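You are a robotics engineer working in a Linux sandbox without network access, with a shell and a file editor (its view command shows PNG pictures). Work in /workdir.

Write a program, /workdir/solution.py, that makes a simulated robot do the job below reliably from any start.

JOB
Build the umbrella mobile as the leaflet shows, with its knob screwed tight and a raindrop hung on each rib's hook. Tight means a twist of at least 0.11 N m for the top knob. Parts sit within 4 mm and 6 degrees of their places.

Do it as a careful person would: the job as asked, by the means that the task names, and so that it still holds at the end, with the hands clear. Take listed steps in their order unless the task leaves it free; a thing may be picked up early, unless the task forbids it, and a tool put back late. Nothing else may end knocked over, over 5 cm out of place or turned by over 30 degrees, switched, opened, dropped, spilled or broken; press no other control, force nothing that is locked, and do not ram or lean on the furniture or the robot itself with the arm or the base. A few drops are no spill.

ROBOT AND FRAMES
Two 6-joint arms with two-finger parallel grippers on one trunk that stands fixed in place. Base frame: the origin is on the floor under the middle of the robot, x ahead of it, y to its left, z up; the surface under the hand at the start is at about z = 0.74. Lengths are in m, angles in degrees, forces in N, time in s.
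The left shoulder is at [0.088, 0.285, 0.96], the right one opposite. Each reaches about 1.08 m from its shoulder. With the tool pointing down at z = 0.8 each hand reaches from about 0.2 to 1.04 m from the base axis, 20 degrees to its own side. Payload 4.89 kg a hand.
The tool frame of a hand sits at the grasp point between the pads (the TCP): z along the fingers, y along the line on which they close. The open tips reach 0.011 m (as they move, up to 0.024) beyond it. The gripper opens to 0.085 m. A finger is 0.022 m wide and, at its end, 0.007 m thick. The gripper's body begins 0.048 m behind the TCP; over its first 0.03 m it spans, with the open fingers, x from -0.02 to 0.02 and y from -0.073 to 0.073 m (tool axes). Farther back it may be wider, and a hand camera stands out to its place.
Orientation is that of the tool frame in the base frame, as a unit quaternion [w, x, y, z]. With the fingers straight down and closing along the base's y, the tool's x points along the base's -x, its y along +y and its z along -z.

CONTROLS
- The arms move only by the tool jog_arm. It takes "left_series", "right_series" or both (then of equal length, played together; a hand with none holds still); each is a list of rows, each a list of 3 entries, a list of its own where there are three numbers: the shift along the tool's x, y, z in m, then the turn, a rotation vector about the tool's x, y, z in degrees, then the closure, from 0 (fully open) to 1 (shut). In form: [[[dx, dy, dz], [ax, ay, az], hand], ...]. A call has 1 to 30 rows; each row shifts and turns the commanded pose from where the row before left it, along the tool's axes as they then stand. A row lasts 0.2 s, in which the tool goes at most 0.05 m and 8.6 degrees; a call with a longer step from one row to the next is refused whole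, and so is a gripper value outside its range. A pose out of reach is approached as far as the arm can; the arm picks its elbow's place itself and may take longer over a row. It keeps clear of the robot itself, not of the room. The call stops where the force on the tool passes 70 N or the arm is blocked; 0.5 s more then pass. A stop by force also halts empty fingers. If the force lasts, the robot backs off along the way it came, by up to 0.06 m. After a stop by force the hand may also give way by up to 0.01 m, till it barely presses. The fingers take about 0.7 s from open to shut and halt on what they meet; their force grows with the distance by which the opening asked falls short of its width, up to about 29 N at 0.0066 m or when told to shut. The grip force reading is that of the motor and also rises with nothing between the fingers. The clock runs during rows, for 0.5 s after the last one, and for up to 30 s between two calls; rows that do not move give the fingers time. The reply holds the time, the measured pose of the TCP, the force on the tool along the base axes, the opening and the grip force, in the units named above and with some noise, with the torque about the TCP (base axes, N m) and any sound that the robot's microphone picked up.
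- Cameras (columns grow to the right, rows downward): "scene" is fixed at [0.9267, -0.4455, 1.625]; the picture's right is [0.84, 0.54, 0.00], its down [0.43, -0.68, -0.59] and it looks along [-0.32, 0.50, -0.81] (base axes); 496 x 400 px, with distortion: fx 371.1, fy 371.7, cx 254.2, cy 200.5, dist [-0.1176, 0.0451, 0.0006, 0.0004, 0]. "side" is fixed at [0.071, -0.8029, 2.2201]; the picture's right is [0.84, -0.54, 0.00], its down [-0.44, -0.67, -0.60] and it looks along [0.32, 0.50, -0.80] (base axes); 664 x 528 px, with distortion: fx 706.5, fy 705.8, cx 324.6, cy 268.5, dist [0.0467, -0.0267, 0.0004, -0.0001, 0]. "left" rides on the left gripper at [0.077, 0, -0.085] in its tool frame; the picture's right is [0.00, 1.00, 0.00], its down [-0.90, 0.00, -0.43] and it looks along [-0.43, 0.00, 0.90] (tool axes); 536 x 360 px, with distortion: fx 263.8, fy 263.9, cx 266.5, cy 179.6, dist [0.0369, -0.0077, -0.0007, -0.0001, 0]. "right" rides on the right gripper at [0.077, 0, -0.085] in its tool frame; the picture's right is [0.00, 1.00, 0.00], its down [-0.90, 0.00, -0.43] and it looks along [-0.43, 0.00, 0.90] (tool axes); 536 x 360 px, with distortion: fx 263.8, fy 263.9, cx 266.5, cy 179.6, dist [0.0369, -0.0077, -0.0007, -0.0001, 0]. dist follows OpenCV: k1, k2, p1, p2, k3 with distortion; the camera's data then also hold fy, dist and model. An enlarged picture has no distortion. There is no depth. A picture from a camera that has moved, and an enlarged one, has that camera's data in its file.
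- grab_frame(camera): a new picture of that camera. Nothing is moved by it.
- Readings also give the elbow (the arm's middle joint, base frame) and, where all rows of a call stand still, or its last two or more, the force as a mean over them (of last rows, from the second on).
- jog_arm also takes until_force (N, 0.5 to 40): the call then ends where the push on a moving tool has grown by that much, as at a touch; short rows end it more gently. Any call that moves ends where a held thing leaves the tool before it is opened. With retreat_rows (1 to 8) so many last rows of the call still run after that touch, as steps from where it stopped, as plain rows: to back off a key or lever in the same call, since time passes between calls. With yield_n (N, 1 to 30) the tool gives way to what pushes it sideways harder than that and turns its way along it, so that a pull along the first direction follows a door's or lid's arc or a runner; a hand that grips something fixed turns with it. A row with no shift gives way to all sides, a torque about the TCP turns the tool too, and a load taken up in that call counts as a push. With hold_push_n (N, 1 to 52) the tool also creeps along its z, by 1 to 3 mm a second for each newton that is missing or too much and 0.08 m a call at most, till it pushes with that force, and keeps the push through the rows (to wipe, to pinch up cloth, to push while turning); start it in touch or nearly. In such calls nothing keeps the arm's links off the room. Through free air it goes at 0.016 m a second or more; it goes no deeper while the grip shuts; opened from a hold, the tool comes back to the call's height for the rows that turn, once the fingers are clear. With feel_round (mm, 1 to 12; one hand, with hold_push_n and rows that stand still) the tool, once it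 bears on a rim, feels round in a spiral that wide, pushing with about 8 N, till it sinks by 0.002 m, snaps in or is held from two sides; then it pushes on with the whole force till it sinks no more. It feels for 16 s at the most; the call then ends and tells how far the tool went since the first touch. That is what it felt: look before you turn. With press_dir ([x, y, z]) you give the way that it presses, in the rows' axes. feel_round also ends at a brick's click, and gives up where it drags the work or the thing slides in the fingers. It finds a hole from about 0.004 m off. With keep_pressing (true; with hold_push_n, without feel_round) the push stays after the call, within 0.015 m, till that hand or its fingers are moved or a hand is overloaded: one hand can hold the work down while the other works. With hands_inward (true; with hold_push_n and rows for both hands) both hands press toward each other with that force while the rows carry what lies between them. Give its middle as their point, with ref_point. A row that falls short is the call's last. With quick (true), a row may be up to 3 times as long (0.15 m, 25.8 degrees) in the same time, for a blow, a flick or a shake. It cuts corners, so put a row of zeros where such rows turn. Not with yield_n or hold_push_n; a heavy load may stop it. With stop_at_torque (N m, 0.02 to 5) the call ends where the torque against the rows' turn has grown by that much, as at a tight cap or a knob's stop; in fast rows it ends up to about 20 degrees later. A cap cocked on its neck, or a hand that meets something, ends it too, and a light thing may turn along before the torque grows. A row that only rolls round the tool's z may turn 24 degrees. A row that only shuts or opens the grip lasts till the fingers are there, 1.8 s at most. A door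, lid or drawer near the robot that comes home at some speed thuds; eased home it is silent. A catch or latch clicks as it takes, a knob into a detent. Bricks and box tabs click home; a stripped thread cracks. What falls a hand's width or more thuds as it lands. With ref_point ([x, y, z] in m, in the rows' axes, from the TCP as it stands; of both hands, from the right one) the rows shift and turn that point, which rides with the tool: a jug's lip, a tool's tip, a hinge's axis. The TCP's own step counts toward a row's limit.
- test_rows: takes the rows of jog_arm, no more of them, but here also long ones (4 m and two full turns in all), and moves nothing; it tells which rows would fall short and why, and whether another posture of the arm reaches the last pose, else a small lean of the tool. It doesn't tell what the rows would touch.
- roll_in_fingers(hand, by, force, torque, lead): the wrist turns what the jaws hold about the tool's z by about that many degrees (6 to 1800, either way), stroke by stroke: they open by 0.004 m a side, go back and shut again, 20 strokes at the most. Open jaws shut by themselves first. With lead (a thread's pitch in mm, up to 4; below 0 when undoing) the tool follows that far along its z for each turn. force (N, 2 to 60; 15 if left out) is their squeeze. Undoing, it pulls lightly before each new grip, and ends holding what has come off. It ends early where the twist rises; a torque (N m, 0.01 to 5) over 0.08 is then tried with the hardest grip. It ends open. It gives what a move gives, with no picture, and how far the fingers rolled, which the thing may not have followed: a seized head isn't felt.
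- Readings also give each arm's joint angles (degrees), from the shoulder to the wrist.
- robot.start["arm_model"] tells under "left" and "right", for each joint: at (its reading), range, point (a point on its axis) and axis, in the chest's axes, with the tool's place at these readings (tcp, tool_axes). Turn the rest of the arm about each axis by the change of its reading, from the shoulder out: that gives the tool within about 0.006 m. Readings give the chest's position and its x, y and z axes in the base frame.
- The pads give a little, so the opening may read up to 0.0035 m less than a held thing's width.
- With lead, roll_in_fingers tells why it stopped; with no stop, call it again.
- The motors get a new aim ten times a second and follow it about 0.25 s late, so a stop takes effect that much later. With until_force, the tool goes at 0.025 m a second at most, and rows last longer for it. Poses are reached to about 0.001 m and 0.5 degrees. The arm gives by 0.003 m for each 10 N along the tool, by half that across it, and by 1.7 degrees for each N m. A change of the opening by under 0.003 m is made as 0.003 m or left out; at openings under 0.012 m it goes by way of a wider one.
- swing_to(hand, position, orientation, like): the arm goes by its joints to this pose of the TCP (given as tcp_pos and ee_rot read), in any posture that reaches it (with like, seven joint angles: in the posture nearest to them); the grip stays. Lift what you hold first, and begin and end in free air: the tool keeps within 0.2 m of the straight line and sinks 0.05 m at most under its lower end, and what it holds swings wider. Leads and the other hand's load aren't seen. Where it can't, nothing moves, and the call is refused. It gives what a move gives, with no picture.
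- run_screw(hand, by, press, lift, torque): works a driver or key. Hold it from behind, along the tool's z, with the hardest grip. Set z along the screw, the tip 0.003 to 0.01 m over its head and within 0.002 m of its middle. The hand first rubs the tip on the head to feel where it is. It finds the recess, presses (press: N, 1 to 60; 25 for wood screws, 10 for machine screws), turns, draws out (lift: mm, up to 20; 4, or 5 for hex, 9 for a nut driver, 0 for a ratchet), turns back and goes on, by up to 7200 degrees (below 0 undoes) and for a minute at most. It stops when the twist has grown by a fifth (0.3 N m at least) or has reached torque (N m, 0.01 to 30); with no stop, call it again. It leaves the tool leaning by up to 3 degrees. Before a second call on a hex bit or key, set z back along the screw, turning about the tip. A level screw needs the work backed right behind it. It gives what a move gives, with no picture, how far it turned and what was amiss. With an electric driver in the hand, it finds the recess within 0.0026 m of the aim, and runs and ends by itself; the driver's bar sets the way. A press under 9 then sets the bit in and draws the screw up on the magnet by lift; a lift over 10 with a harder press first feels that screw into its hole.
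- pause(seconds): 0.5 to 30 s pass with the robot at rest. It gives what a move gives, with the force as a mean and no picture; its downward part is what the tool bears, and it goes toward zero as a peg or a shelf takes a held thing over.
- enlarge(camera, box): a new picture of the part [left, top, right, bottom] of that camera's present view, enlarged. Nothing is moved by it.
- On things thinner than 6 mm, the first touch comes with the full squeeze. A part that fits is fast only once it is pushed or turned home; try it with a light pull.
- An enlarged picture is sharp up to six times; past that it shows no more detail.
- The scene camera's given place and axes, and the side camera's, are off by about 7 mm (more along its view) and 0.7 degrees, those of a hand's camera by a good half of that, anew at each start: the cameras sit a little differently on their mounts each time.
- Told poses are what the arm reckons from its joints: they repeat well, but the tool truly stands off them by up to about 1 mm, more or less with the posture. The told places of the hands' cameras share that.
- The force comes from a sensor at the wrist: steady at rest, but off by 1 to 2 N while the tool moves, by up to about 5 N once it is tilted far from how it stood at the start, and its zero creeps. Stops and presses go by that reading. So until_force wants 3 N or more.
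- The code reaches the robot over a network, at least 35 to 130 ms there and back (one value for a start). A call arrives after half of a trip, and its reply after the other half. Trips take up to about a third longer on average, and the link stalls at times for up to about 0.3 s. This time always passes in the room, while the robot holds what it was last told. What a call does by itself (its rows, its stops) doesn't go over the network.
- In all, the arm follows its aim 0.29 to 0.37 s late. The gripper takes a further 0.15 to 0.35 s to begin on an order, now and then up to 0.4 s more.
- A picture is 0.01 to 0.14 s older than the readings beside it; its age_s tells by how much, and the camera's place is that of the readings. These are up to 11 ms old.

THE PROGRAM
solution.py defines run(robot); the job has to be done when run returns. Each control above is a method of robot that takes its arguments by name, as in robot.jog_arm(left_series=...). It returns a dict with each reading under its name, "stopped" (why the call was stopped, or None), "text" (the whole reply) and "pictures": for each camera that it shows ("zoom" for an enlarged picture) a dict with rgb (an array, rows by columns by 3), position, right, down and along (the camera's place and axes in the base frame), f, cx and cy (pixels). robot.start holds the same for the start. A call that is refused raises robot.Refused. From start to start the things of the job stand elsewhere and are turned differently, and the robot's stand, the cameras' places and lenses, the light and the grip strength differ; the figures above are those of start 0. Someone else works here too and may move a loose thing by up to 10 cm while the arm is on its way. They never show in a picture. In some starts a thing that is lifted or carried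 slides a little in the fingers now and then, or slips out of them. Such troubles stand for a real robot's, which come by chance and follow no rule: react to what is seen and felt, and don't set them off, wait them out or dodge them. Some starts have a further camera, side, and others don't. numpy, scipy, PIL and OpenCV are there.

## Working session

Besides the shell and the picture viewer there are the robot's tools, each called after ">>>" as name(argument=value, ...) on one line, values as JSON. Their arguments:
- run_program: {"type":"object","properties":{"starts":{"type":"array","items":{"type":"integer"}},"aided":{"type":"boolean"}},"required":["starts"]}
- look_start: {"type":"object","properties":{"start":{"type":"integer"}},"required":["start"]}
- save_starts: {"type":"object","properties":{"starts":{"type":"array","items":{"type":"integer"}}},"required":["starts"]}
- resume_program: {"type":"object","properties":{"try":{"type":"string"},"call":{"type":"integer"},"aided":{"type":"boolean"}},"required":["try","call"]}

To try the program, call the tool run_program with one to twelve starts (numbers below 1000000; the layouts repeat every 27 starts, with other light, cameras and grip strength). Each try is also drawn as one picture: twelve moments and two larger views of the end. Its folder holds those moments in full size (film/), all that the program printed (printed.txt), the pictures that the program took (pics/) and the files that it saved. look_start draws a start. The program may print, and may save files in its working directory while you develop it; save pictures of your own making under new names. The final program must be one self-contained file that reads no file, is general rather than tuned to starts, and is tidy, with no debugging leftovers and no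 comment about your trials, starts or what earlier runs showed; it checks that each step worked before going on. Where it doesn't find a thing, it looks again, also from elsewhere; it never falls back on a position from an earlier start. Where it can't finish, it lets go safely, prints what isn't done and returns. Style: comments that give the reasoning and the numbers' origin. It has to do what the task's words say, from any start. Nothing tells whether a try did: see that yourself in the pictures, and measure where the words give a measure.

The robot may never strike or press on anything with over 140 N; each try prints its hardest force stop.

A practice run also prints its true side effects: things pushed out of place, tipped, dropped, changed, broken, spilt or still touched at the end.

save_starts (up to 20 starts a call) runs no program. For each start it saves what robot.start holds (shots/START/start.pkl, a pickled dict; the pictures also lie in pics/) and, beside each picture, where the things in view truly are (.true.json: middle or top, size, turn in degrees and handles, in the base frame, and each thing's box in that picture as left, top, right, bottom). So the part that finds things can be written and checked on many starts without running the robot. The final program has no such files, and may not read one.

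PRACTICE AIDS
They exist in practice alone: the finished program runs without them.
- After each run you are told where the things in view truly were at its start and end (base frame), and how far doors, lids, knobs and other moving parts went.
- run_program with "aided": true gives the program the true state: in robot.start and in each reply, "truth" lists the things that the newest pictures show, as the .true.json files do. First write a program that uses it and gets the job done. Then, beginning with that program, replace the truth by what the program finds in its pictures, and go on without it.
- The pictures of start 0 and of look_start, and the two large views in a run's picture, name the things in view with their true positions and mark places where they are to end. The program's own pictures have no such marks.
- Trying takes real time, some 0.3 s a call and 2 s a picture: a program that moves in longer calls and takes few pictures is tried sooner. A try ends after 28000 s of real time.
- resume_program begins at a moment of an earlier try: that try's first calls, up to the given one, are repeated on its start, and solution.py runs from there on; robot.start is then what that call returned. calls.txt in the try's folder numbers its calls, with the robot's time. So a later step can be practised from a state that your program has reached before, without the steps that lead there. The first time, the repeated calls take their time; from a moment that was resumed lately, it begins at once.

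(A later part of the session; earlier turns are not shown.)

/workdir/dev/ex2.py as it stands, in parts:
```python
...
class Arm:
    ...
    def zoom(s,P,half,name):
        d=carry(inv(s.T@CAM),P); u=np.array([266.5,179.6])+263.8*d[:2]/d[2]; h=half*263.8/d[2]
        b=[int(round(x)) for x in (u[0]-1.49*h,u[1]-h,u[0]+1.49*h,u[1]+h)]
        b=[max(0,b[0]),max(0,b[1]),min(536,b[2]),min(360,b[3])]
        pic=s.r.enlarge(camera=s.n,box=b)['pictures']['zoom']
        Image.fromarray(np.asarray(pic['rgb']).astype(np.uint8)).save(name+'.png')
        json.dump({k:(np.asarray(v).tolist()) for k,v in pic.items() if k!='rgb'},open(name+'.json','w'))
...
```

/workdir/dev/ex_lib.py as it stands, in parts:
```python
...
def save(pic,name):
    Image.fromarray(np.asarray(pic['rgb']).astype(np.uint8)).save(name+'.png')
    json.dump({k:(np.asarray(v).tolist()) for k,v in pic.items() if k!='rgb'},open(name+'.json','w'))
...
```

>>> run_program(starts=[14,15,16,17,18,19,20,21,22,23,24,25], aided=false)

```text
start 14: the program ran to its end; ended at 1375 s after 636 calls; force stops 0; side effects: none; picture: runs/037_start14/film.png
truly, at the start (base frame, m): puddle base middle [0.746, 0.006, 0.758], turned -163.0 degrees; plywood duck middle [0.722, -0.358, 0.772], turned -80.0 degrees; plywood duck middle [0.767, -0.349, 0.772], turned -80.0 degrees; plywood splash middle [0.812, -0.341, 0.772], turned -80.0 degrees; plywood splash middle [0.857, -0.333, 0.772], turned -80.0 degrees; mobile mast middle [0.857, -0.197, 0.849], turned -80.0 degrees; slotted hub middle [0.714, -0.236, 0.772], turned -80.0 degrees; umbrella rib middle [0.684, 0.213, 0.782], turned -66.0 degrees; hanging raindrop middle [0.637, 0.318, 0.781], turned -66.0 degrees; umbrella rib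 middle [0.717, 0.227, 0.782], turned -66.0 degrees; hanging raindrop middle [0.67, 0.332, 0.781], turned -66.0 degrees; umbrella rib middle [0.75, 0.242, 0.782], turned -66.0 degrees; hanging raindrop middle [0.703, 0.347, 0.781], turned -66.0 degrees; umbrella rib middle [0.783, 0.256, 0.782], turned -66.0 degrees; hanging raindrop middle [0.736, 0.361, 0.781], turned -66.0 degrees; umbrella rib middle [0.815, 0.271, 0.782], turned -66.0 degrees
truly, at the end (base frame, m): puddle base middle [0.664, -0.003, 0.758], turned -163.0 degrees; plywood duck middle [0.613, 0.029, 0.774], turned -163.0 degrees; plywood duck middle [0.702, 0.057, 0.774], turned -162.0 degrees; plywood splash middle [0.63, -0.045, 0.774], turned 17.0 degrees; plywood splash middle [0.729, -0.014, 0.774], turned -162.0 degrees; mobile mast middle [0.669, 0.003, 0.853], turned -43.0 degrees; slotted hub middle [0.669, 0.003, 0.89], turned -42.0 degrees; umbrella rib middle [0.61, -0.016, 0.905], turned -163.0 degrees; hanging raindrop middle [0.566, -0.031, 0.877], turned -73.0 degrees; umbrella rib middle [0.728, 0.021, 0.904], turned 18.0 degrees; hanging raindrop middle [0.772, 0.036, 0.876], turned -72.0 degrees; umbrella rib middle [0.656, -0.058, 0.904], turned -102.0 degrees; hanging raindrop middle [0.649, -0.098, 0.876], turned -12.0 degrees; umbrella rib middle [0.682, 0.063, 0.905], turned 78.0 degrees; hanging raindrop middle [0.692, 0.103, 0.877], turned -13.0 degrees; umbrella rib middle [0.715, -0.039, 0.904], turned -42.0 degrees
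Trouble: the knob has not come tight (the jaws are shut, and hold nothing).
Trouble: the fingers missed the knob.
Trouble: the drop 6 did not go home.
The mobile is built and its knob is tight.

start 15: the program ran to its end; ended at 1316 s after 586 calls; force stops 0; side effects: none; picture: runs/037_start15/film.png
truly, at the start (base frame, m): puddle base middle [0.679, -0.004, 0.758], turned -155.0 degrees; plywood duck middle [0.507, -0.373, 0.772], turned -71.0 degrees; plywood duck middle [0.55, -0.358, 0.772], turned -71.0 degrees; plywood splash middle [0.594, -0.343, 0.772], turned -71.0 degrees; plywood splash middle [0.637, -0.329, 0.772], turned -71.0 degrees; mobile mast middle [0.617, -0.194, 0.849], turned -71.0 degrees; slotted hub middle [0.482, -0.254, 0.772], turned -71.0 degrees; umbrella rib middle [0.559, 0.234, 0.782], turned -90.0 degrees; hanging raindrop middle [0.56, 0.349, 0.781], turned -91.0 degrees; umbrella rib middle [0.595, 0.233, 0.782], turned -90.0 degrees; hanging raindrop middle [0.596, 0.348, 0.781], turned -91.0 degrees; umbrella rib middle [0.631, 0.233, 0.782], turned -91.0 degrees; hanging raindrop middle [0.632, 0.348, 0.781], turned -91.0 degrees; umbrella rib middle [0.667, 0.233, 0.782], turned -91.0 degrees; hanging raindrop middle [0.668, 0.348, 0.781], turned -91.0 degrees; umbrella rib middle [0.703, 0.232, 0.782], turned -91.0 degrees
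truly, at the end (base frame, m): puddle base middle [0.679, -0.004, 0.758], turned -155.0 degrees; plywood duck middle [0.624, 0.02, 0.774], turned -155.0 degrees; plywood duck middle [0.708, 0.06, 0.774], turned -155.0 degrees; plywood splash middle [0.651, -0.051, 0.774], turned 25.0 degrees; plywood splash middle [0.745, -0.007, 0.774], turned -155.0 degrees; mobile mast middle [0.684, 0.002, 0.853], turned -97.0 degrees; slotted hub middle [0.684, 0.001, 0.89], turned -95.0 degrees; umbrella rib middle [0.628, -0.025, 0.905], turned -155.0 degrees; hanging raindrop middle [0.591, -0.042, 0.877], turned 115.0 degrees; umbrella rib middle [0.74, 0.028, 0.904], turned 25.0 degrees; hanging raindrop middle [0.779, 0.045, 0.876], turned 115.0 degrees; umbrella rib middle [0.679, -0.061, 0.904], turned -95.0 degrees; hanging raindrop middle [0.676, -0.102, 0.876], turned 175.0 degrees; umbrella rib middle [0.689, 0.063, 0.905], turned 85.0 degrees; hanging raindrop middle [0.693, 0.105, 0.878], turned 175.0 degrees; umbrella rib middle [0.735, -0.034, 0.904], turned -35.0 degrees
Trouble: the cap has slipped out of the fingers.
Trouble: the drop 2 has slipped out of the fingers.
The mobile is built and its knob is tight.

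start 16: the program ran to its end; ended at 1075 s after 490 calls; force stops 0; side effects: none; picture: runs/037_start16/film.png
truly, at the start (base frame, m): puddle base middle [0.604, 0.039, 0.758], turned -147.0 degrees; plywood duck middle [0.595, -0.343, 0.772], turned -65.0 degrees; plywood duck middle [0.637, -0.324, 0.772], turned -65.0 degrees; plywood splash middle [0.678, -0.304, 0.772], turned -65.0 degrees; plywood splash middle [0.72, -0.285, 0.772], turned -65.0 degrees; mobile mast middle [0.686, -0.153, 0.849], turned -65.0 degrees; slotted hub middle [0.558, -0.228, 0.772], turned -65.0 degrees; umbrella rib middle [0.533, 0.348, 0.782], turned -107.0 degrees; hanging raindrop middle [0.568, 0.458, 0.781], turned -107.0 degrees; umbrella rib middle [0.568, 0.338, 0.782], turned -107.0 degrees; hanging raindrop middle [0.602, 0.447, 0.781], turned -107.0 degrees; umbrella rib middle [0.602, 0.327, 0.782], turned -107.0 degrees; hanging raindrop middle [0.636, 0.437, 0.781], turned -107.0 degrees; umbrella rib middle [0.636, 0.316, 0.782], turned -107.0 degrees; hanging raindrop middle [0.671, 0.426, 0.781], turned -107.0 degrees; umbrella rib middle [0.671, 0.305, 0.782], turned -107.0 degrees
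truly, at the end (base frame, m): puddle base middle [0.604, 0.039, 0.758], turned -147.0 degrees; plywood duck middle [0.545, 0.055, 0.774], turned -147.0 degrees; plywood duck middle [0.624, 0.107, 0.774], turned -147.0 degrees; plywood splash middle [0.582, -0.011, 0.774], turned 33.0 degrees; plywood splash middle [0.67, 0.046, 0.774], turned -147.0 degrees; mobile mast middle [0.607, 0.045, 0.853], turned -88.0 degrees; slotted hub middle [0.608, 0.045, 0.89], turned -88.0 degrees; umbrella rib middle [0.555, 0.012, 0.905], turned -148.0 degrees; hanging raindrop middle [0.518, -0.013, 0.877], turned 123.0 degrees; umbrella rib middle [0.66, 0.079, 0.904], turned 33.0 degrees; hanging raindrop middle [0.695, 0.102, 0.876], turned 122.0 degrees; umbrella rib middle [0.611, -0.017, 0.904], turned -87.0 degrees; hanging raindrop middle [0.612, -0.059, 0.876], turned -177.0 degrees; umbrella rib middle [0.605, 0.107, 0.905], turned 93.0 degrees; hanging raindrop middle [0.603, 0.148, 0.878], turned -177.0 degrees; umbrella rib middle [0.663, 0.016, 0.904], turned -28.0 degrees
The mobile is built and its knob is tight.

start 17: the program ran to its end; ended at 185 s after 90 calls; force stops 3, the hardest at 93 N; side effects: none; picture: runs/037_start17/film.png
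truly, at the start (base frame, m): puddle base middle [0.682, 0.109, 0.758], turned 146.0 degrees; plywood duck middle [0.568, -0.278, 0.772], turned -79.0 degrees; plywood duck middle [0.613, -0.269, 0.772], turned -79.0 degrees; plywood splash middle [0.658, -0.259, 0.772], turned -79.0 degrees; plywood splash middle [0.703, -0.25, 0.772], turned -79.0 degrees; mobile mast middle [0.7, -0.114, 0.849], turned -79.0 degrees; slotted hub middle [0.558, -0.157, 0.772], turned -79.0 degrees; umbrella rib middle [0.503, 0.359, 0.782], turned -94.0 degrees; hanging raindrop middle [0.511, 0.474, 0.781], turned -94.0 degrees; umbrella rib middle [0.539, 0.357, 0.782], turned -94.0 degrees; hanging raindrop middle [0.547, 0.471, 0.781], turned -94.0 degrees; umbrella rib middle [0.575, 0.354, 0.782], turned -94.0 degrees; hanging raindrop middle [0.583, 0.469, 0.781], turned -94.0 degrees; umbrella rib middle [0.611, 0.352, 0.782], turned -94.0 degrees; hanging raindrop middle [0.619, 0.466, 0.781], turned -94.0 degrees; umbrella rib middle [0.647, 0.349, 0.782], turned -94.0 degrees
truly, at the end (base frame, m): puddle base middle [0.621, 0.061, 0.758], turned 146.0 degrees; plywood duck middle [0.614, 0.121, 0.774], turned 145.0 degrees; plywood duck middle [0.613, -0.269, 0.772], turned -79.0 degrees; plywood splash middle [0.658, -0.259, 0.772], turned -79.0 degrees; plywood splash middle [0.703, -0.25, 0.772], turned -79.0 degrees; mobile mast middle [0.7, -0.114, 0.849], turned -79.0 degrees; slotted hub middle [0.558, -0.157, 0.772], turned -79.0 degrees; umbrella rib middle [0.503, 0.359, 0.782], turned -94.0 degrees; hanging raindrop middle [0.511, 0.474, 0.781], turned -94.0 degrees; umbrella rib middle [0.539, 0.357, 0.782], turned -94.0 degrees; hanging raindrop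 middle [0.547, 0.471, 0.781], turned -94.0 degrees; umbrella rib middle [0.575, 0.354, 0.782], turned -94.0 degrees; hanging raindrop middle [0.583, 0.469, 0.781], turned -94.0 degrees; umbrella rib middle [0.611, 0.352, 0.782], turned -94.0 degrees; hanging raindrop middle [0.619, 0.466, 0.781], turned -94.0 degrees; umbrella rib middle [0.647, 0.349, 0.782], turned -94.0 degrees
Trouble: the right hand stopped on its way (stopped in row 5 (left hand): the force on the tool passed its limit at 93 N (the readings are from after the stop) (hand on the other arm); the commanded pose is now the measured one).
Trouble: the left hand stopped on its way (it fell short).
Trouble: the right hand stopped on its way (stopped in row 5 (left hand): the force on the tool passed its limit at 88 N (the readings are from after the stop) (hand on the other arm); the commanded pose is now the measured one).
Trouble: the right hand stopped on its way (it fell short).
Trouble: the right hand stopped on its way (it fell short).
Trouble: the right hand stopped on its way (stopped in row 3 (left hand): the force on the tool passed its limit at 76 N (the readings are from after the stop) (hand on the other arm); the commanded pose is now the measured one).
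Trouble: the left hand stopped on its way (it fell short).
Trouble: the left hand stopped on its way (it fell short).
Trouble: the left hand stopped on its way (it fell short).
Trouble: the left hand stopped on its way (it fell short).
Trouble: the left hand stopped on its way (it fell short).
Trouble: the left hand stopped on its way (it fell short).
Giving up: one step has failed again and again.
Not built in: duck 1, duck 2, splash 1, splash 2, mast, hub, rib 1, rib 2, rib 3, rib 4, rib 5, rib 6, cap, knob, drop 1, drop 2, drop 3, drop 4, drop 5, drop 6

start 18: the program ran to its end; ended at 1625 s after 653 calls; force stops 0; side effects: none; picture: runs/037_start18/film.png
truly, at the start (base frame, m): puddle base middle [0.84, 0.056, 0.758], turned -75.0 degrees; plywood duck middle [0.671, -0.263, 0.772], turned -114.0 degrees; plywood duck middle [0.713, -0.282, 0.772], turned -114.0 degrees; plywood splash middle [0.755, -0.3, 0.772], turned -114.0 degrees; plywood splash middle [0.797, -0.319, 0.772], turned -114.0 degrees; mobile mast middle [0.874, -0.207, 0.849], turned -114.0 degrees; slotted hub middle [0.734, -0.159, 0.772], turned -114.0 degrees; umbrella rib middle [0.776, 0.302, 0.782], turned -102.0 degrees; hanging raindrop middle [0.799, 0.415, 0.781], turned -102.0 degrees; umbrella rib middle [0.811, 0.295, 0.782], turned -102.0 degrees; hanging raindrop middle [0.834, 0.407, 0.781], turned -102.0 degrees; umbrella rib middle [0.846, 0.288, 0.782], turned -102.0 degrees; hanging raindrop middle [0.869, 0.4, 0.781], turned -102.0 degrees; umbrella rib middle [0.881, 0.28, 0.782], turned -102.0 degrees; hanging raindrop middle [0.905, 0.393, 0.781], turned -102.0 degrees; umbrella rib middle [0.917, 0.273, 0.782], turned -102.0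 degrees
truly, at the end (base frame, m): puddle base middle [0.662, 0.018, 0.758], turned -75.0 degrees; plywood duck middle [0.628, -0.032, 0.774], turned -76.0 degrees; plywood duck middle [0.604, 0.059, 0.774], turned -75.0 degrees; plywood splash middle [0.703, -0.018, 0.774], turned -75.0 degrees; plywood splash middle [0.677, 0.082, 0.774], turned -75.0 degrees; mobile mast middle [0.656, 0.023, 0.853], turned -75.0 degrees; slotted hub middle [0.656, 0.023, 0.89], turned -136.0 degrees; umbrella rib middle [0.671, -0.037, 0.904], turned -76.0 degrees; hanging raindrop middle [0.682, -0.077, 0.876], turned -166.0 degrees; umbrella rib middle [0.642, 0.083, 0.905], turned 104.0 degrees; hanging raindrop middle [0.633, 0.123, 0.877], turned -166.0 degrees; umbrella rib middle [0.716, 0.006, 0.904], turned -16.0 degrees; hanging raindrop middle [0.755, -0.007, 0.876], turned 74.0 degrees; umbrella rib middle [0.597, 0.04, 0.905], turned 164.0 degrees; hanging raindrop middle [0.557, 0.052, 0.877], turned -106.0 degrees; umbrella rib middle [0.701, 0.066, 0.905], turned 44.0 degrees
Trouble: the splash 1 has slipped out of the fingers.
Trouble: the drop 1 has slipped out of the fingers.
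Trouble: the drop 4 has slipped out of the fingers.
The mobile is built and its knob is tight.

start 19: the program ran to its end; ended at 1209 s after 541 calls; force stops 0; side effects: none; picture: runs/037_start19/film.png
truly, at the start (base frame, m): puddle base middle [0.499, -0.02, 0.758], turned 85.0 degrees; plywood duck middle [0.694, -0.236, 0.772], turned -79.0 degrees; plywood duck middle [0.739, -0.227, 0.772], turned -79.0 degrees; plywood splash middle [0.784, -0.217, 0.772], turned -79.0 degrees; plywood splash middle [0.829, -0.208, 0.772], turned -79.0 degrees; mobile mast middle [0.826, -0.072, 0.849], turned -79.0 degrees; slotted hub middle [0.684, -0.115, 0.772], turned -79.0 degrees; umbrella rib middle [0.58, 0.185, 0.782], turned -72.0 degrees; hanging raindrop middle [0.544, 0.294, 0.781], turned -72.0 degrees; umbrella rib middle [0.614, 0.196, 0.782], turned -72.0 degrees; hanging raindrop middle [0.578, 0.305, 0.781], turned -72.0 degrees; umbrella rib middle [0.648, 0.207, 0.782], turned -72.0 degrees; hanging raindrop middle [0.613, 0.316, 0.781], turned -72.0 degrees; umbrella rib middle [0.682, 0.218, 0.782], turned -72.0 degrees; hanging raindrop middle [0.647, 0.327, 0.781], turned -72.0 degrees; umbrella rib middle [0.717, 0.229, 0.782], turned -72.0 degrees
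truly, at the end (base frame, m): puddle base middle [0.499, -0.02, 0.758], turned 85.0 degrees; plywood duck middle [0.547, 0.016, 0.774], turned 85.0 degrees; plywood duck middle [0.54, -0.077, 0.774], turned 85.0 degrees; plywood splash middle [0.472, 0.028, 0.774], turned 85.0 degrees; plywood splash middle [0.464, -0.075, 0.774], turned -95.0 degrees; mobile mast middle [0.502, -0.026, 0.853], turned -35.0 degrees; slotted hub middle [0.502, -0.027, 0.89], turned -35.0 degrees; umbrella rib middle [0.507, 0.035, 0.905], turned 85.0 degrees; hanging raindrop middle [0.511, 0.077, 0.877], turned -5.0 degrees; umbrella rib middle [0.497, -0.089, 0.904], turned -95.0 degrees; hanging raindrop middle [0.493, -0.129, 0.876], turned -5.0 degrees; umbrella rib middle [0.451, 0.009, 0.905], turned 145.0 degrees; hanging raindrop middle [0.417, 0.033, 0.878], turned 55.0 degrees; umbrella rib middle [0.553, -0.063, 0.904], turned -35.0 degrees; hanging raindrop middle [0.586, -0.086, 0.876], turned 55.0 degrees; umbrella rib middle [0.446, -0.053, 0.905], turned -155.0 degrees
Trouble: the drop 6 has slipped out of the fingers.
The mobile is built and its knob is tight.

start 20: the program ran to its end; ended at 1133 s after 527 calls; force stops 0; side effects: none; picture: runs/037_start20/film.png
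truly, at the start (base frame, m): puddle base middle [0.76, -0.008, 0.758], turned 129.0 degrees; plywood duck middle [0.76, -0.311, 0.772], turned -121.0 degrees; plywood duck middle [0.8, -0.335, 0.772], turned -121.0 degrees; plywood splash middle [0.839, -0.358, 0.772], turned -121.0 degrees; plywood splash middle [0.879, -0.382, 0.772], turned -121.0 degrees; mobile mast middle [0.968, -0.279, 0.849], turned -121.0 degrees; slotted hub middle [0.834, -0.215, 0.772], turned -121.0 degrees; umbrella rib middle [0.763, 0.219, 0.782], turned -64.0 degrees; hanging raindrop middle [0.713, 0.323, 0.781], turned -64.0 degrees; umbrella rib middle [0.795, 0.235, 0.782], turned -64.0 degrees; hanging raindrop middle [0.745, 0.338, 0.781], turned -64.0 degrees; umbrella rib middle [0.828, 0.25, 0.782], turned -64.0 degrees; hanging raindrop middle [0.778, 0.354, 0.781], turned -64.0 degrees; umbrella rib middle [0.86, 0.266, 0.782], turned -64.0 degrees; hanging raindrop middle [0.81, 0.369, 0.781], turned -64.0 degrees; umbrella rib middle [0.892, 0.282, 0.782], turned -64.0 degrees
truly, at the end (base frame, m): puddle base middle [0.669, -0.009, 0.758], turned 129.0 degrees; plywood duck middle [0.679, 0.051, 0.774], turned 129.0 degrees; plywood duck middle [0.738, -0.022, 0.774], turned 129.0 degrees; plywood splash middle [0.617, 0.008, 0.774], turned 129.0 degrees; plywood splash middle [0.682, -0.073, 0.774], turned 129.0 degrees; mobile mast middle [0.675, -0.012, 0.853], turned -111.0 degrees; slotted hub middle [0.675, -0.012, 0.89], turned -111.0 degrees; umbrella rib middle [0.637, 0.037, 0.905], turned 129.0 degrees; hanging raindrop middle [0.611, 0.07, 0.878], turned 39.0 degrees; umbrella rib middle [0.714, -0.06, 0.904], turned -51.0 degrees; hanging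 raindrop middle [0.74, -0.093, 0.875], turned 39.0 degrees; umbrella rib middle [0.614, -0.021, 0.905], turned -171.0 degrees; hanging raindrop middle [0.573, -0.027, 0.878], turned -81.0 degrees; umbrella rib middle [0.737, -0.003, 0.904], turned 9.0 degrees; hanging raindrop middle [0.778, 0.005, 0.876], turned -81.0 degrees; umbrella rib middle [0.653, -0.07, 0.904], turned -111.0 degrees
The mobile is built and its knob is tight.

start 21: the program ran to its end; ended at 1164 s after 530 calls; force stops 0; side effects: none; picture: runs/037_start21/film.png
truly, at the start (base frame, m): puddle base middle [0.672, -0.014, 0.758], turned 16.0 degrees; plywood duck middle [0.652, -0.337, 0.772], turned -82.0 degrees; plywood duck middle [0.698, -0.331, 0.772], turned -82.0 degrees; plywood splash middle [0.743, -0.324, 0.772], turned -82.0 degrees; plywood splash middle [0.789, -0.317, 0.772], turned -82.0 degrees; mobile mast middle [0.794, -0.181, 0.849], turned -82.0 degrees; slotted hub middle [0.649, -0.216, 0.772], turned -82.0 degrees; umbrella rib middle [0.545, 0.246, 0.782], turned -95.0 degrees; hanging raindrop middle [0.556, 0.361, 0.781], turned -95.0 degrees; umbrella rib middle [0.581, 0.243, 0.782], turned -95.0 degrees; hanging raindrop middle [0.591, 0.357, 0.781], turned -95.0 degrees; umbrella rib middle [0.616, 0.24, 0.782], turned -95.0 degrees; hanging raindrop middle [0.627, 0.354, 0.781], turned -95.0 degrees; umbrella rib middle [0.652, 0.236, 0.782], turned -95.0 degrees; hanging raindrop middle [0.663, 0.351, 0.781], turned -95.0 degrees; umbrella rib middle [0.688, 0.233, 0.782], turned -95.0 degrees
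truly, at the end (base frame, m): puddle base middle [0.672, -0.015, 0.758], turned 16.0 degrees; plywood duck middle [0.723, -0.048, 0.774], turned 16.0 degrees; plywood duck middle [0.633, -0.073, 0.774], turned 16.0 degrees; plywood splash middle [0.707, 0.027, 0.774], turned 16.0 degrees; plywood splash middle [0.608, -0.001, 0.774], turned -164.0 degrees; mobile mast middle [0.667, -0.02, 0.853], turned -41.0 degrees; slotted hub middle [0.667, -0.02, 0.89], turned -45.0 degrees; umbrella rib middle [0.726, -0.003, 0.905], turned 16.0 degrees; hanging raindrop middle [0.767, 0.008, 0.878], turned 105.0 degrees; umbrella rib middle [0.607, -0.037, 0.904], turned -164.0 degrees; hanging raindrop middle [0.567, -0.049, 0.876], turned 105.0 degrees; umbrella rib middle [0.682, 0.04, 0.905], turned 75.0 degrees; hanging raindrop middle [0.693, 0.08, 0.878], turned 165.0 degrees; umbrella rib middle [0.651, -0.08, 0.904], turned -105.0 degrees; hanging raindrop middle [0.641, -0.121, 0.875], turned 165.0 degrees; umbrella rib middle [0.623, 0.024, 0.905], turned 135.0 degrees
The mobile is built and its knob is tight.

start 22: the program ran to its end; ended at 1100 s after 508 calls; force stops 0; side effects: none; picture: runs/037_start22/film.png
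truly, at the start (base frame, m): puddle base middle [0.646, -0.035, 0.758], turned -174.0 degrees; plywood duck middle [0.68, -0.341, 0.772], turned -88.0 degrees; plywood duck middle [0.726, -0.34, 0.772], turned -88.0 degrees; plywood splash middle [0.772, -0.338, 0.772], turned -88.0 degrees; plywood splash middle [0.818, -0.337, 0.772], turned -88.0 degrees; mobile mast middle [0.838, -0.202, 0.849], turned -88.0 degrees; slotted hub middle [0.691, -0.22, 0.772], turned -88.0 degrees; umbrella rib middle [0.619, 0.19, 0.782], turned -81.0 degrees; hanging raindrop middle [0.602, 0.304, 0.781], turned -82.0 degrees; umbrella rib middle [0.655, 0.196, 0.782], turned -81.0 degrees; hanging raindrop middle [0.638, 0.309, 0.781], turned -82.0 degrees; umbrella rib middle [0.69, 0.201, 0.782], turned -82.0 degrees; hanging raindrop middle [0.673, 0.315, 0.781], turned -82.0 degrees; umbrella rib middle [0.726, 0.206, 0.782], turned -82.0 degrees; hanging raindrop middle [0.709, 0.32, 0.781], turned -82.0 degrees; umbrella rib middle [0.761, 0.211, 0.782], turned -82.0 degrees
truly, at the end (base frame, m): puddle base middle [0.646, -0.035, 0.758], turned -174.0 degrees; plywood duck middle [0.601, 0.007, 0.774], turned -174.0 degrees; plywood duck middle [0.695, 0.016, 0.774], turned -174.0 degrees; plywood splash middle [0.603, -0.069, 0.774], turned 6.0 degrees; plywood splash middle [0.707, -0.059, 0.774], turned -174.0 degrees; mobile mast middle [0.652, -0.03, 0.853], turned -54.0 degrees; slotted hub middle [0.651, -0.03, 0.89], turned -55.0 degrees; umbrella rib middle [0.59, -0.036, 0.905], turned -175.0 degrees; hanging raindrop middle [0.549, -0.041, 0.877], turned -84.0 degrees; umbrella rib middle [0.713, -0.024, 0.904], turned 6.0 degrees; hanging raindrop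 middle [0.755, -0.02, 0.876], turned -85.0 degrees; umbrella rib middle [0.626, -0.087, 0.904], turned -114.0 degrees; hanging raindrop middle [0.61, -0.123, 0.876], turned -25.0 degrees; umbrella rib middle [0.677, 0.026, 0.906], turned 66.0 degrees; hanging raindrop middle [0.694, 0.064, 0.878], turned -24.0 degrees; umbrella rib middle [0.688, -0.081, 0.904], turned -54.0 degrees
The mobile is built and its knob is tight.

start 23: the program ran to its end; ended at 1233 s after 569 calls; force stops 0; side effects: none; picture: runs/037_start23/film.png
truly, at the start (base frame, m): puddle base middle [0.511, 0.004, 0.758], turned -162.0 degrees; plywood duck middle [0.704, -0.263, 0.772], turned -96.0 degrees; plywood duck middle [0.75, -0.268, 0.772], turned -96.0 degrees; plywood splash middle [0.796, -0.273, 0.772], turned -96.0 degrees; plywood splash middle [0.841, -0.278, 0.772], turned -96.0 degrees; mobile mast middle [0.88, -0.147, 0.849], turned -96.0 degrees; slotted hub middle [0.731, -0.145, 0.772], turned -96.0 degrees; umbrella rib middle [0.546, 0.267, 0.782], turned -109.0 degrees; hanging raindrop middle [0.584, 0.376, 0.781], turned -109.0 degrees; umbrella rib middle [0.58, 0.255, 0.782], turned -109.0 degrees; hanging raindrop middle [0.618, 0.364, 0.781], turned -109.0 degrees; umbrella rib middle [0.614, 0.244, 0.782], turned -109.0 degrees; hanging raindrop middle [0.652, 0.352, 0.781], turned -109.0 degrees; umbrella rib middle [0.648, 0.232, 0.782], turned -109.0 degrees; hanging raindrop middle [0.686, 0.341, 0.781], turned -109.0 degrees; umbrella rib middle [0.682, 0.22, 0.782], turned -109.0 degrees
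truly, at the end (base frame, m): puddle base middle [0.495, -0.063, 0.758], turned -162.0 degrees; plywood duck middle [0.443, -0.032, 0.774], turned -162.0 degrees; plywood duck middle [0.532, -0.004, 0.774], turned -163.0 degrees; plywood splash middle [0.461, -0.106, 0.774], turned -162.0 degrees; plywood splash middle [0.56, -0.075, 0.774], turned -162.0 degrees; mobile mast middle [0.5, -0.058, 0.853], turned -42.0 degrees; slotted hub middle [0.5, -0.058, 0.89], turned -43.0 degrees; umbrella rib middle [0.441, -0.076, 0.905], turned -163.0 degrees; hanging raindrop middle [0.401, -0.088, 0.877], turned 107.0 degrees; umbrella rib middle [0.559, -0.04, 0.904], turned 17.0 degrees; hanging raindrop middle [0.599, -0.027, 0.876], turned 108.0 degrees; umbrella rib middle [0.487, -0.119, 0.904], turned -102.0 degrees; hanging raindrop middle [0.477, -0.158, 0.876], turned 168.0 degrees; umbrella rib middle [0.513, 0.002, 0.905], turned 78.0 degrees; hanging raindrop middle [0.522, 0.043, 0.877], turned 168.0 degrees; umbrella rib middle [0.545, -0.1, 0.904], turned -43.0 degrees
Trouble: the base was not where it had been.
Trouble: the duck 2 did not go home.
The mobile is built and its knob is tight.

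start 24: the program ran to its end; ended at 2091 s after 795 calls; force stops 0; side effects: none; picture: runs/037_start24/film.png
truly, at the start (base frame, m): puddle base middle [0.456, -0.009, 0.758], turned 106.0 degrees; plywood duck middle [0.729, -0.301, 0.772], turned -61.0 degrees; plywood duck middle [0.769, -0.279, 0.772], turned -61.0 degrees; plywood splash middle [0.809, -0.256, 0.772], turned -61.0 degrees; plywood splash middle [0.849, -0.234, 0.772], turned -61.0 degrees; mobile mast middle [0.806, -0.105, 0.849], turned -61.0 degrees; slotted hub middle [0.683, -0.189, 0.772], turned -61.0 degrees; umbrella rib middle [0.437, 0.204, 0.782], turned -76.0 degrees; hanging raindrop middle [0.409, 0.315, 0.781], turned -76.0 degrees; umbrella rib middle [0.472, 0.212, 0.782], turned -76.0 degrees; hanging raindrop middle [0.444, 0.324, 0.781], turned -76.0 degrees; umbrella rib middle [0.507, 0.221, 0.782], turned -76.0 degrees; hanging raindrop middle [0.479, 0.333, 0.781], turned -76.0 degrees; umbrella rib middle [0.542, 0.23, 0.782], turned -76.0 degrees; hanging raindrop middle [0.514, 0.342, 0.781], turned -76.0 degrees; umbrella rib middle [0.577, 0.239, 0.782], turned -76.0 degrees
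truly, at the end (base frame, m): puddle base middle [0.456, -0.009, 0.758], turned 106.0 degrees; plywood duck middle [0.488, 0.043, 0.774], turned 106.0 degrees; plywood duck middle [0.515, -0.048, 0.774], turned 106.0 degrees; plywood splash middle [0.414, 0.027, 0.774], turned 106.0 degrees; plywood splash middle [0.443, -0.073, 0.774], turned -74.0 degrees; mobile mast middle [0.806, -0.105, 0.849], turned -61.0 degrees; slotted hub middle [0.683, -0.189, 0.772], turned -61.0 degrees; umbrella rib middle [0.437, 0.204, 0.782], turned -76.0 degrees; hanging raindrop middle [0.409, 0.315, 0.781], turned -76.0 degrees; umbrella rib middle [0.472, 0.212, 0.782], turned -76.0 degrees; hanging raindrop middle [0.444, 0.324, 0.781], turned -76.0 degrees; umbrella rib middle [0.507, 0.221, 0.782], turned -76.0 degrees; hanging raindrop middle [0.479, 0.333, 0.781], turned -76.0 degrees; umbrella rib middle [0.542, 0.23, 0.782], turned -76.0 degrees; hanging raindrop middle [0.514, 0.342, 0.781], turned -76.0 degrees; umbrella rib middle [0.577, 0.239, 0.782], turned -76.0 degrees
Trouble: the duck 2 has slipped out of the fingers.
Trouble: the splash 1 does not show in its place.
Trouble: the splash 1 is not to be seen.
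Trouble: the splash 1 is not to be seen.
Trouble: the splash 1 is not to be seen.
Trouble: the splash 1 is not to be seen.
Giving up: one step has failed again and again.
Not built in: splash 1, mast, hub, rib 1, rib 2, rib 3, rib 4, rib 5, rib 6, cap, knob, drop 1, drop 2, drop 3, drop 4, drop 5, drop 6

start 25: the program ran to its end; ended at 1466 s after 665 calls; force stops 0; side effects: none; picture: runs/037_start25/film.png
truly, at the start (base frame, m): puddle base middle [0.855, -0.009, 0.758], turned -139.0 degrees; plywood duck middle [0.741, -0.341, 0.772], turned -107.0 degrees; plywood duck middle [0.785, -0.355, 0.772], turned -107.0 degrees; plywood splash middle [0.829, -0.367, 0.772], turned -107.0 degrees; plywood splash middle [0.873, -0.381, 0.772], turned -107.0 degrees; mobile mast middle [0.935, -0.259, 0.849], turned -107.0 degrees; slotted hub middle [0.789, -0.23, 0.772], turned -107.0 degrees; umbrella rib middle [0.73, 0.235, 0.782], turned -79.0 degrees; hanging raindrop middle [0.709, 0.348, 0.781], turned -79.0 degrees; umbrella rib middle [0.765, 0.242, 0.782], turned -79.0 degrees; hanging raindrop middle [0.744, 0.355, 0.781], turned -79.0 degrees; umbrella rib middle [0.801, 0.248, 0.782], turned -79.0 degrees; hanging raindrop middle [0.78, 0.361, 0.781], turned -79.0 degrees; umbrella rib middle [0.836, 0.255, 0.782], turned -79.0 degrees; hanging raindrop middle [0.815, 0.368, 0.781], turned -79.0 degrees; umbrella rib middle [0.871, 0.261, 0.782], turned -79.0 degrees
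truly, at the end (base frame, m): puddle base middle [0.665, -0.014, 0.758], turned -139.0 degrees; plywood duck middle [0.605, -0.005, 0.774], turned -140.0 degrees; plywood duck middle [0.677, 0.056, 0.774], turned -140.0 degrees; plywood splash middle [0.65, -0.067, 0.774], turned -139.0 degrees; plywood splash middle [0.729, 0.001, 0.774], turned -139.0 degrees; mobile mast middle [0.667, -0.007, 0.853], turned -79.0 degrees; slotted hub middle [0.667, -0.007, 0.89], turned -79.0 degrees; umbrella rib middle [0.621, -0.048, 0.904], turned -138.0 degrees; hanging raindrop middle [0.59, -0.075, 0.876], turned -49.0 degrees; umbrella rib middle [0.713, 0.034, 0.905], turned 42.0 degrees; hanging raindrop middle [0.746, 0.062, 0.878], turned -49.0 degrees; umbrella rib middle [0.68, -0.068, 0.904], turned -78.0 degrees; hanging raindrop middle [0.688, -0.108, 0.875], turned 11.0 degrees; umbrella rib middle [0.655, 0.054, 0.905], turned 101.0 degrees; hanging raindrop middle [0.647, 0.094, 0.878], turned 10.0 degrees; umbrella rib middle [0.726, -0.027, 0.904], turned -18.0 degrees
Trouble: the rib 5 has slipped out of the fingers.
Trouble: the right hand stopped on its way (stopped in row 3 (left hand): the held thing left the tool; the commanded pose is now the measured one).
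Trouble: the rib 5 has slipped out of the fingers.
Trouble: the drop 4 has slipped out of the fingers.
The mobile is built and its knob is tight.
```

```bash
cd /workdir; ls runs/037_start17 runs/037_start17/film; ls runs/037_start17/pics | tail -20; sed -n 50,90p runs/037_start17/calls.txt | cut -c1-200
```

```text
runs/037_start17:
calls.txt
film
film.png
pics
printed.txt
solution.py

runs/037_start17/film:
00_0s.png
01_15s.png
02_29s.png
03_47s.png
04_63s.png
05_77s.png
06_92s.png
07_105s.png
08_125s.png
09_151s.png
10_170s.png
11_185s.png
050_zoom.json
050_zoom.png
053_zoom.json
053_zoom.png
055_zoom.json
055_zoom.png
058_zoom.json
058_zoom.png
065_zoom.json
065_zoom.png
067_zoom.json
067_zoom.png
070_zoom.json
070_zoom.png
074_zoom.json
074_zoom.png
084_zoom.json
084_zoom.png
087_zoom.json
087_zoom.png
50 105.2 s enlarge
51 109.7 s jog_arm
52 109.8 s enlarge
53 114.0 s jog_arm
54 114.1 s enlarge
55 118.4 s jog_arm
56 124.6 s jog_arm
57 124.7 s enlarge
58 126.0 s jog_arm
59 128.7 s jog_arm
60 130.4 s jog_arm
61 132.3 s jog_arm
62 133.8 s jog_arm
63 137.9 s jog_arm
64 140.6 s jog_arm
65 140.7 s enlarge
66 143.6 s jog_arm
67 145.1 s jog_arm
68 145.2 s enlarge
69 146.5 s jog_arm
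70 147.8 s jog_arm
71 151.0 s jog_arm
72 152.3 s jog_arm
73 154.1 s jog_arm
74 155.7 s jog_arm
75 157.6 s jog_arm
76 158.9 s jog_arm
77 160.7 s jog_arm
78 162.2 s jog_arm
79 164.2 s jog_arm
80 166.1 s jog_arm
81 167.1 s jog_arm
82 168.4 s jog_arm
83 169.7 s jog_arm
84 171.0 s jog_arm
85 172.3 s jog_arm
86 173.6 s jog_arm
87 174.8 s jog_arm
88 176.1 s jog_arm
89 180.2 s jog_arm
90 184.9 s jog_arm
```

View /workdir/runs/037_start17/film.png

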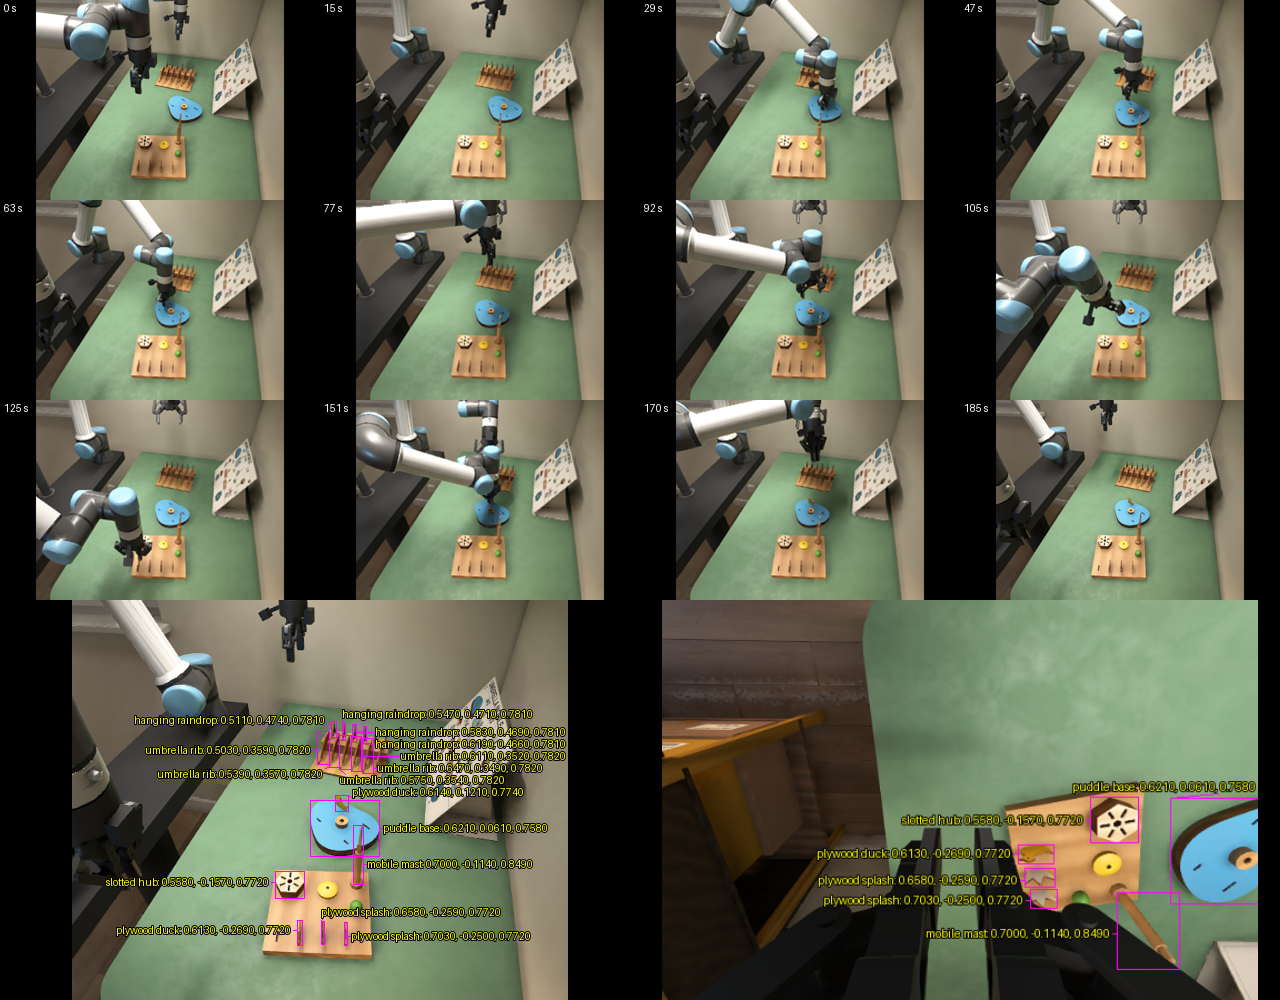

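```bash
cd /workdir; python3 - <<'E'
from PIL import Image
ims=[Image.open('runs/037_start17/film/%s.png'%n).convert('RGB') for n in ('09_151s','10_170s')]
ims+=[Image.open('runs/037_start17/pics/%s_zoom.png'%n).convert('RGB').rotate(180) for n in ('084','087')]
W=Image.new('RGB',(2*536,2*400))
for i,m in enumerate(ims): W.paste(m,((i%2)*536,(i//2)*400))
W.save('v/a.png')
E
for n in 070 074 084 087; do cat runs/037_start17/pics/${n}_zoom.json | tr -d '\n ' | cut -c1-400; echo; done; grep -h "wall" runs/03[34]*/log.txt | awk '{print $5}' | sort | uniq -c | head -30
```

```text
{"position":[0.5226,0.1998,1.2283],"right":[-0.0001,1.0,-0.0036],"down":[0.9406,0.0012,0.3393],"along":[0.3394,-0.0034,-0.9406],"f":265.8,"cx":266.4,"cy":177.9,"age_s":0.037}

{"position":[0.5828,-0.3571,0.9445],"right":[-0.979,-0.2041,-0.0008],"down":[-0.1847,0.8843,0.4289],"along":[-0.0868,0.42,-0.9034],"f":419.4,"cx":417.9,"cy":122.5,"age_s":0.023}

{"position":[0.5683,0.2854,1.0291],"right":[0.985,0.173,0.0017],"down":[0.0854,-0.4945,0.8649],"along":[0.1505,-0.8517,-0.5019],"f":954.5,"cx":-73.4,"cy":236.4,"age_s":0.039}

{"position":[0.5479,0.1691,0.9269],"right":[0.5703,0.8214,-0.01],"down":[0.7432,-0.5109,0.4321],"along":[0.3498,-0.2539,-0.9018],"f":376.4,"cx":351.9,"cy":147.9,"age_s":0.022}

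      2 0.585
      8 0.59
    104 0.595
      4 0.6
      3 0.605
      3 0.64
     28 0.645
```

View /workdir/v/a.png

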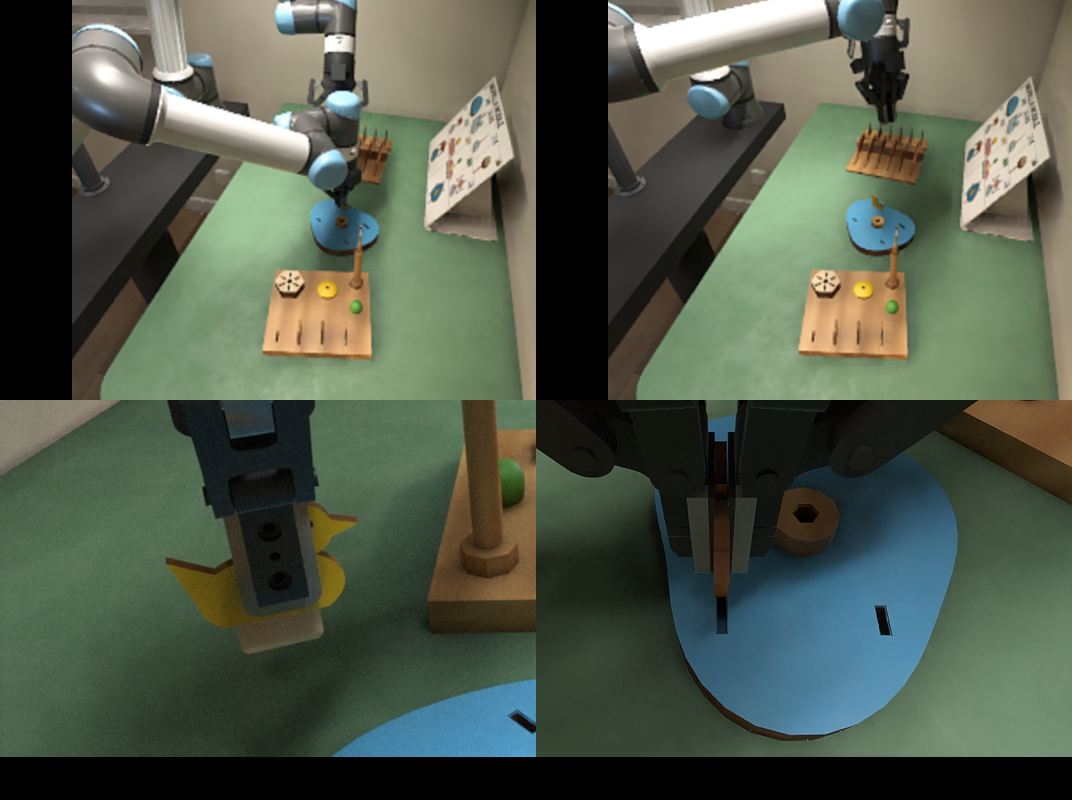

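```bash
cd /workdir; ls runs/037_start24/pics/*.png | wc -l; ls runs/037_start24/pics/*.png | sed -n 28,62p | xargs -n1 basename | tr '\n' ' '; python3 - <<'E'
from PIL import Image, ImageDraw
import glob
F=sorted(glob.glob('/workdir/runs/037_start24/pics/*zoom.png'))[30:60]
W=Image.new('RGB',(6*322,5*216))
for i,f in enumerate(F):
    m=Image.open(f).convert('RGB').rotate(180).resize((322,216)); ImageDraw.Draw(m).text((3,3),f.split('/')[-1][:3],fill=(255,255,0)); W.paste(m,((i%6)*322,(i//6)*216))
W.save('/workdir/v/a.png')
E
```

```text
319
107_zoom.png 111_zoom.png 113_zoom.png 116_zoom.png 118_zoom.png 121_zoom.png 123_zoom.png 125_zoom.png 138_zoom.png 141_zoom.png 149_zoom.png 152_zoom.png 161_zoom.png 164_zoom.png 173_zoom.png 175_zoom.png 177_zoom.png 179_zoom.png 183_zoom.png 185_zoom.png 188_zoom.png 192_zoom.png 194_zoom.png 196_zoom.png 199_zoom.png 201_zoom.png 203_zoom.png 207_zoom.png 209_zoom.png 211_zoom.png 215_zoom.png 217_zoom.png 219_zoom.png 221_zoom.png 225_zoom.png 
```

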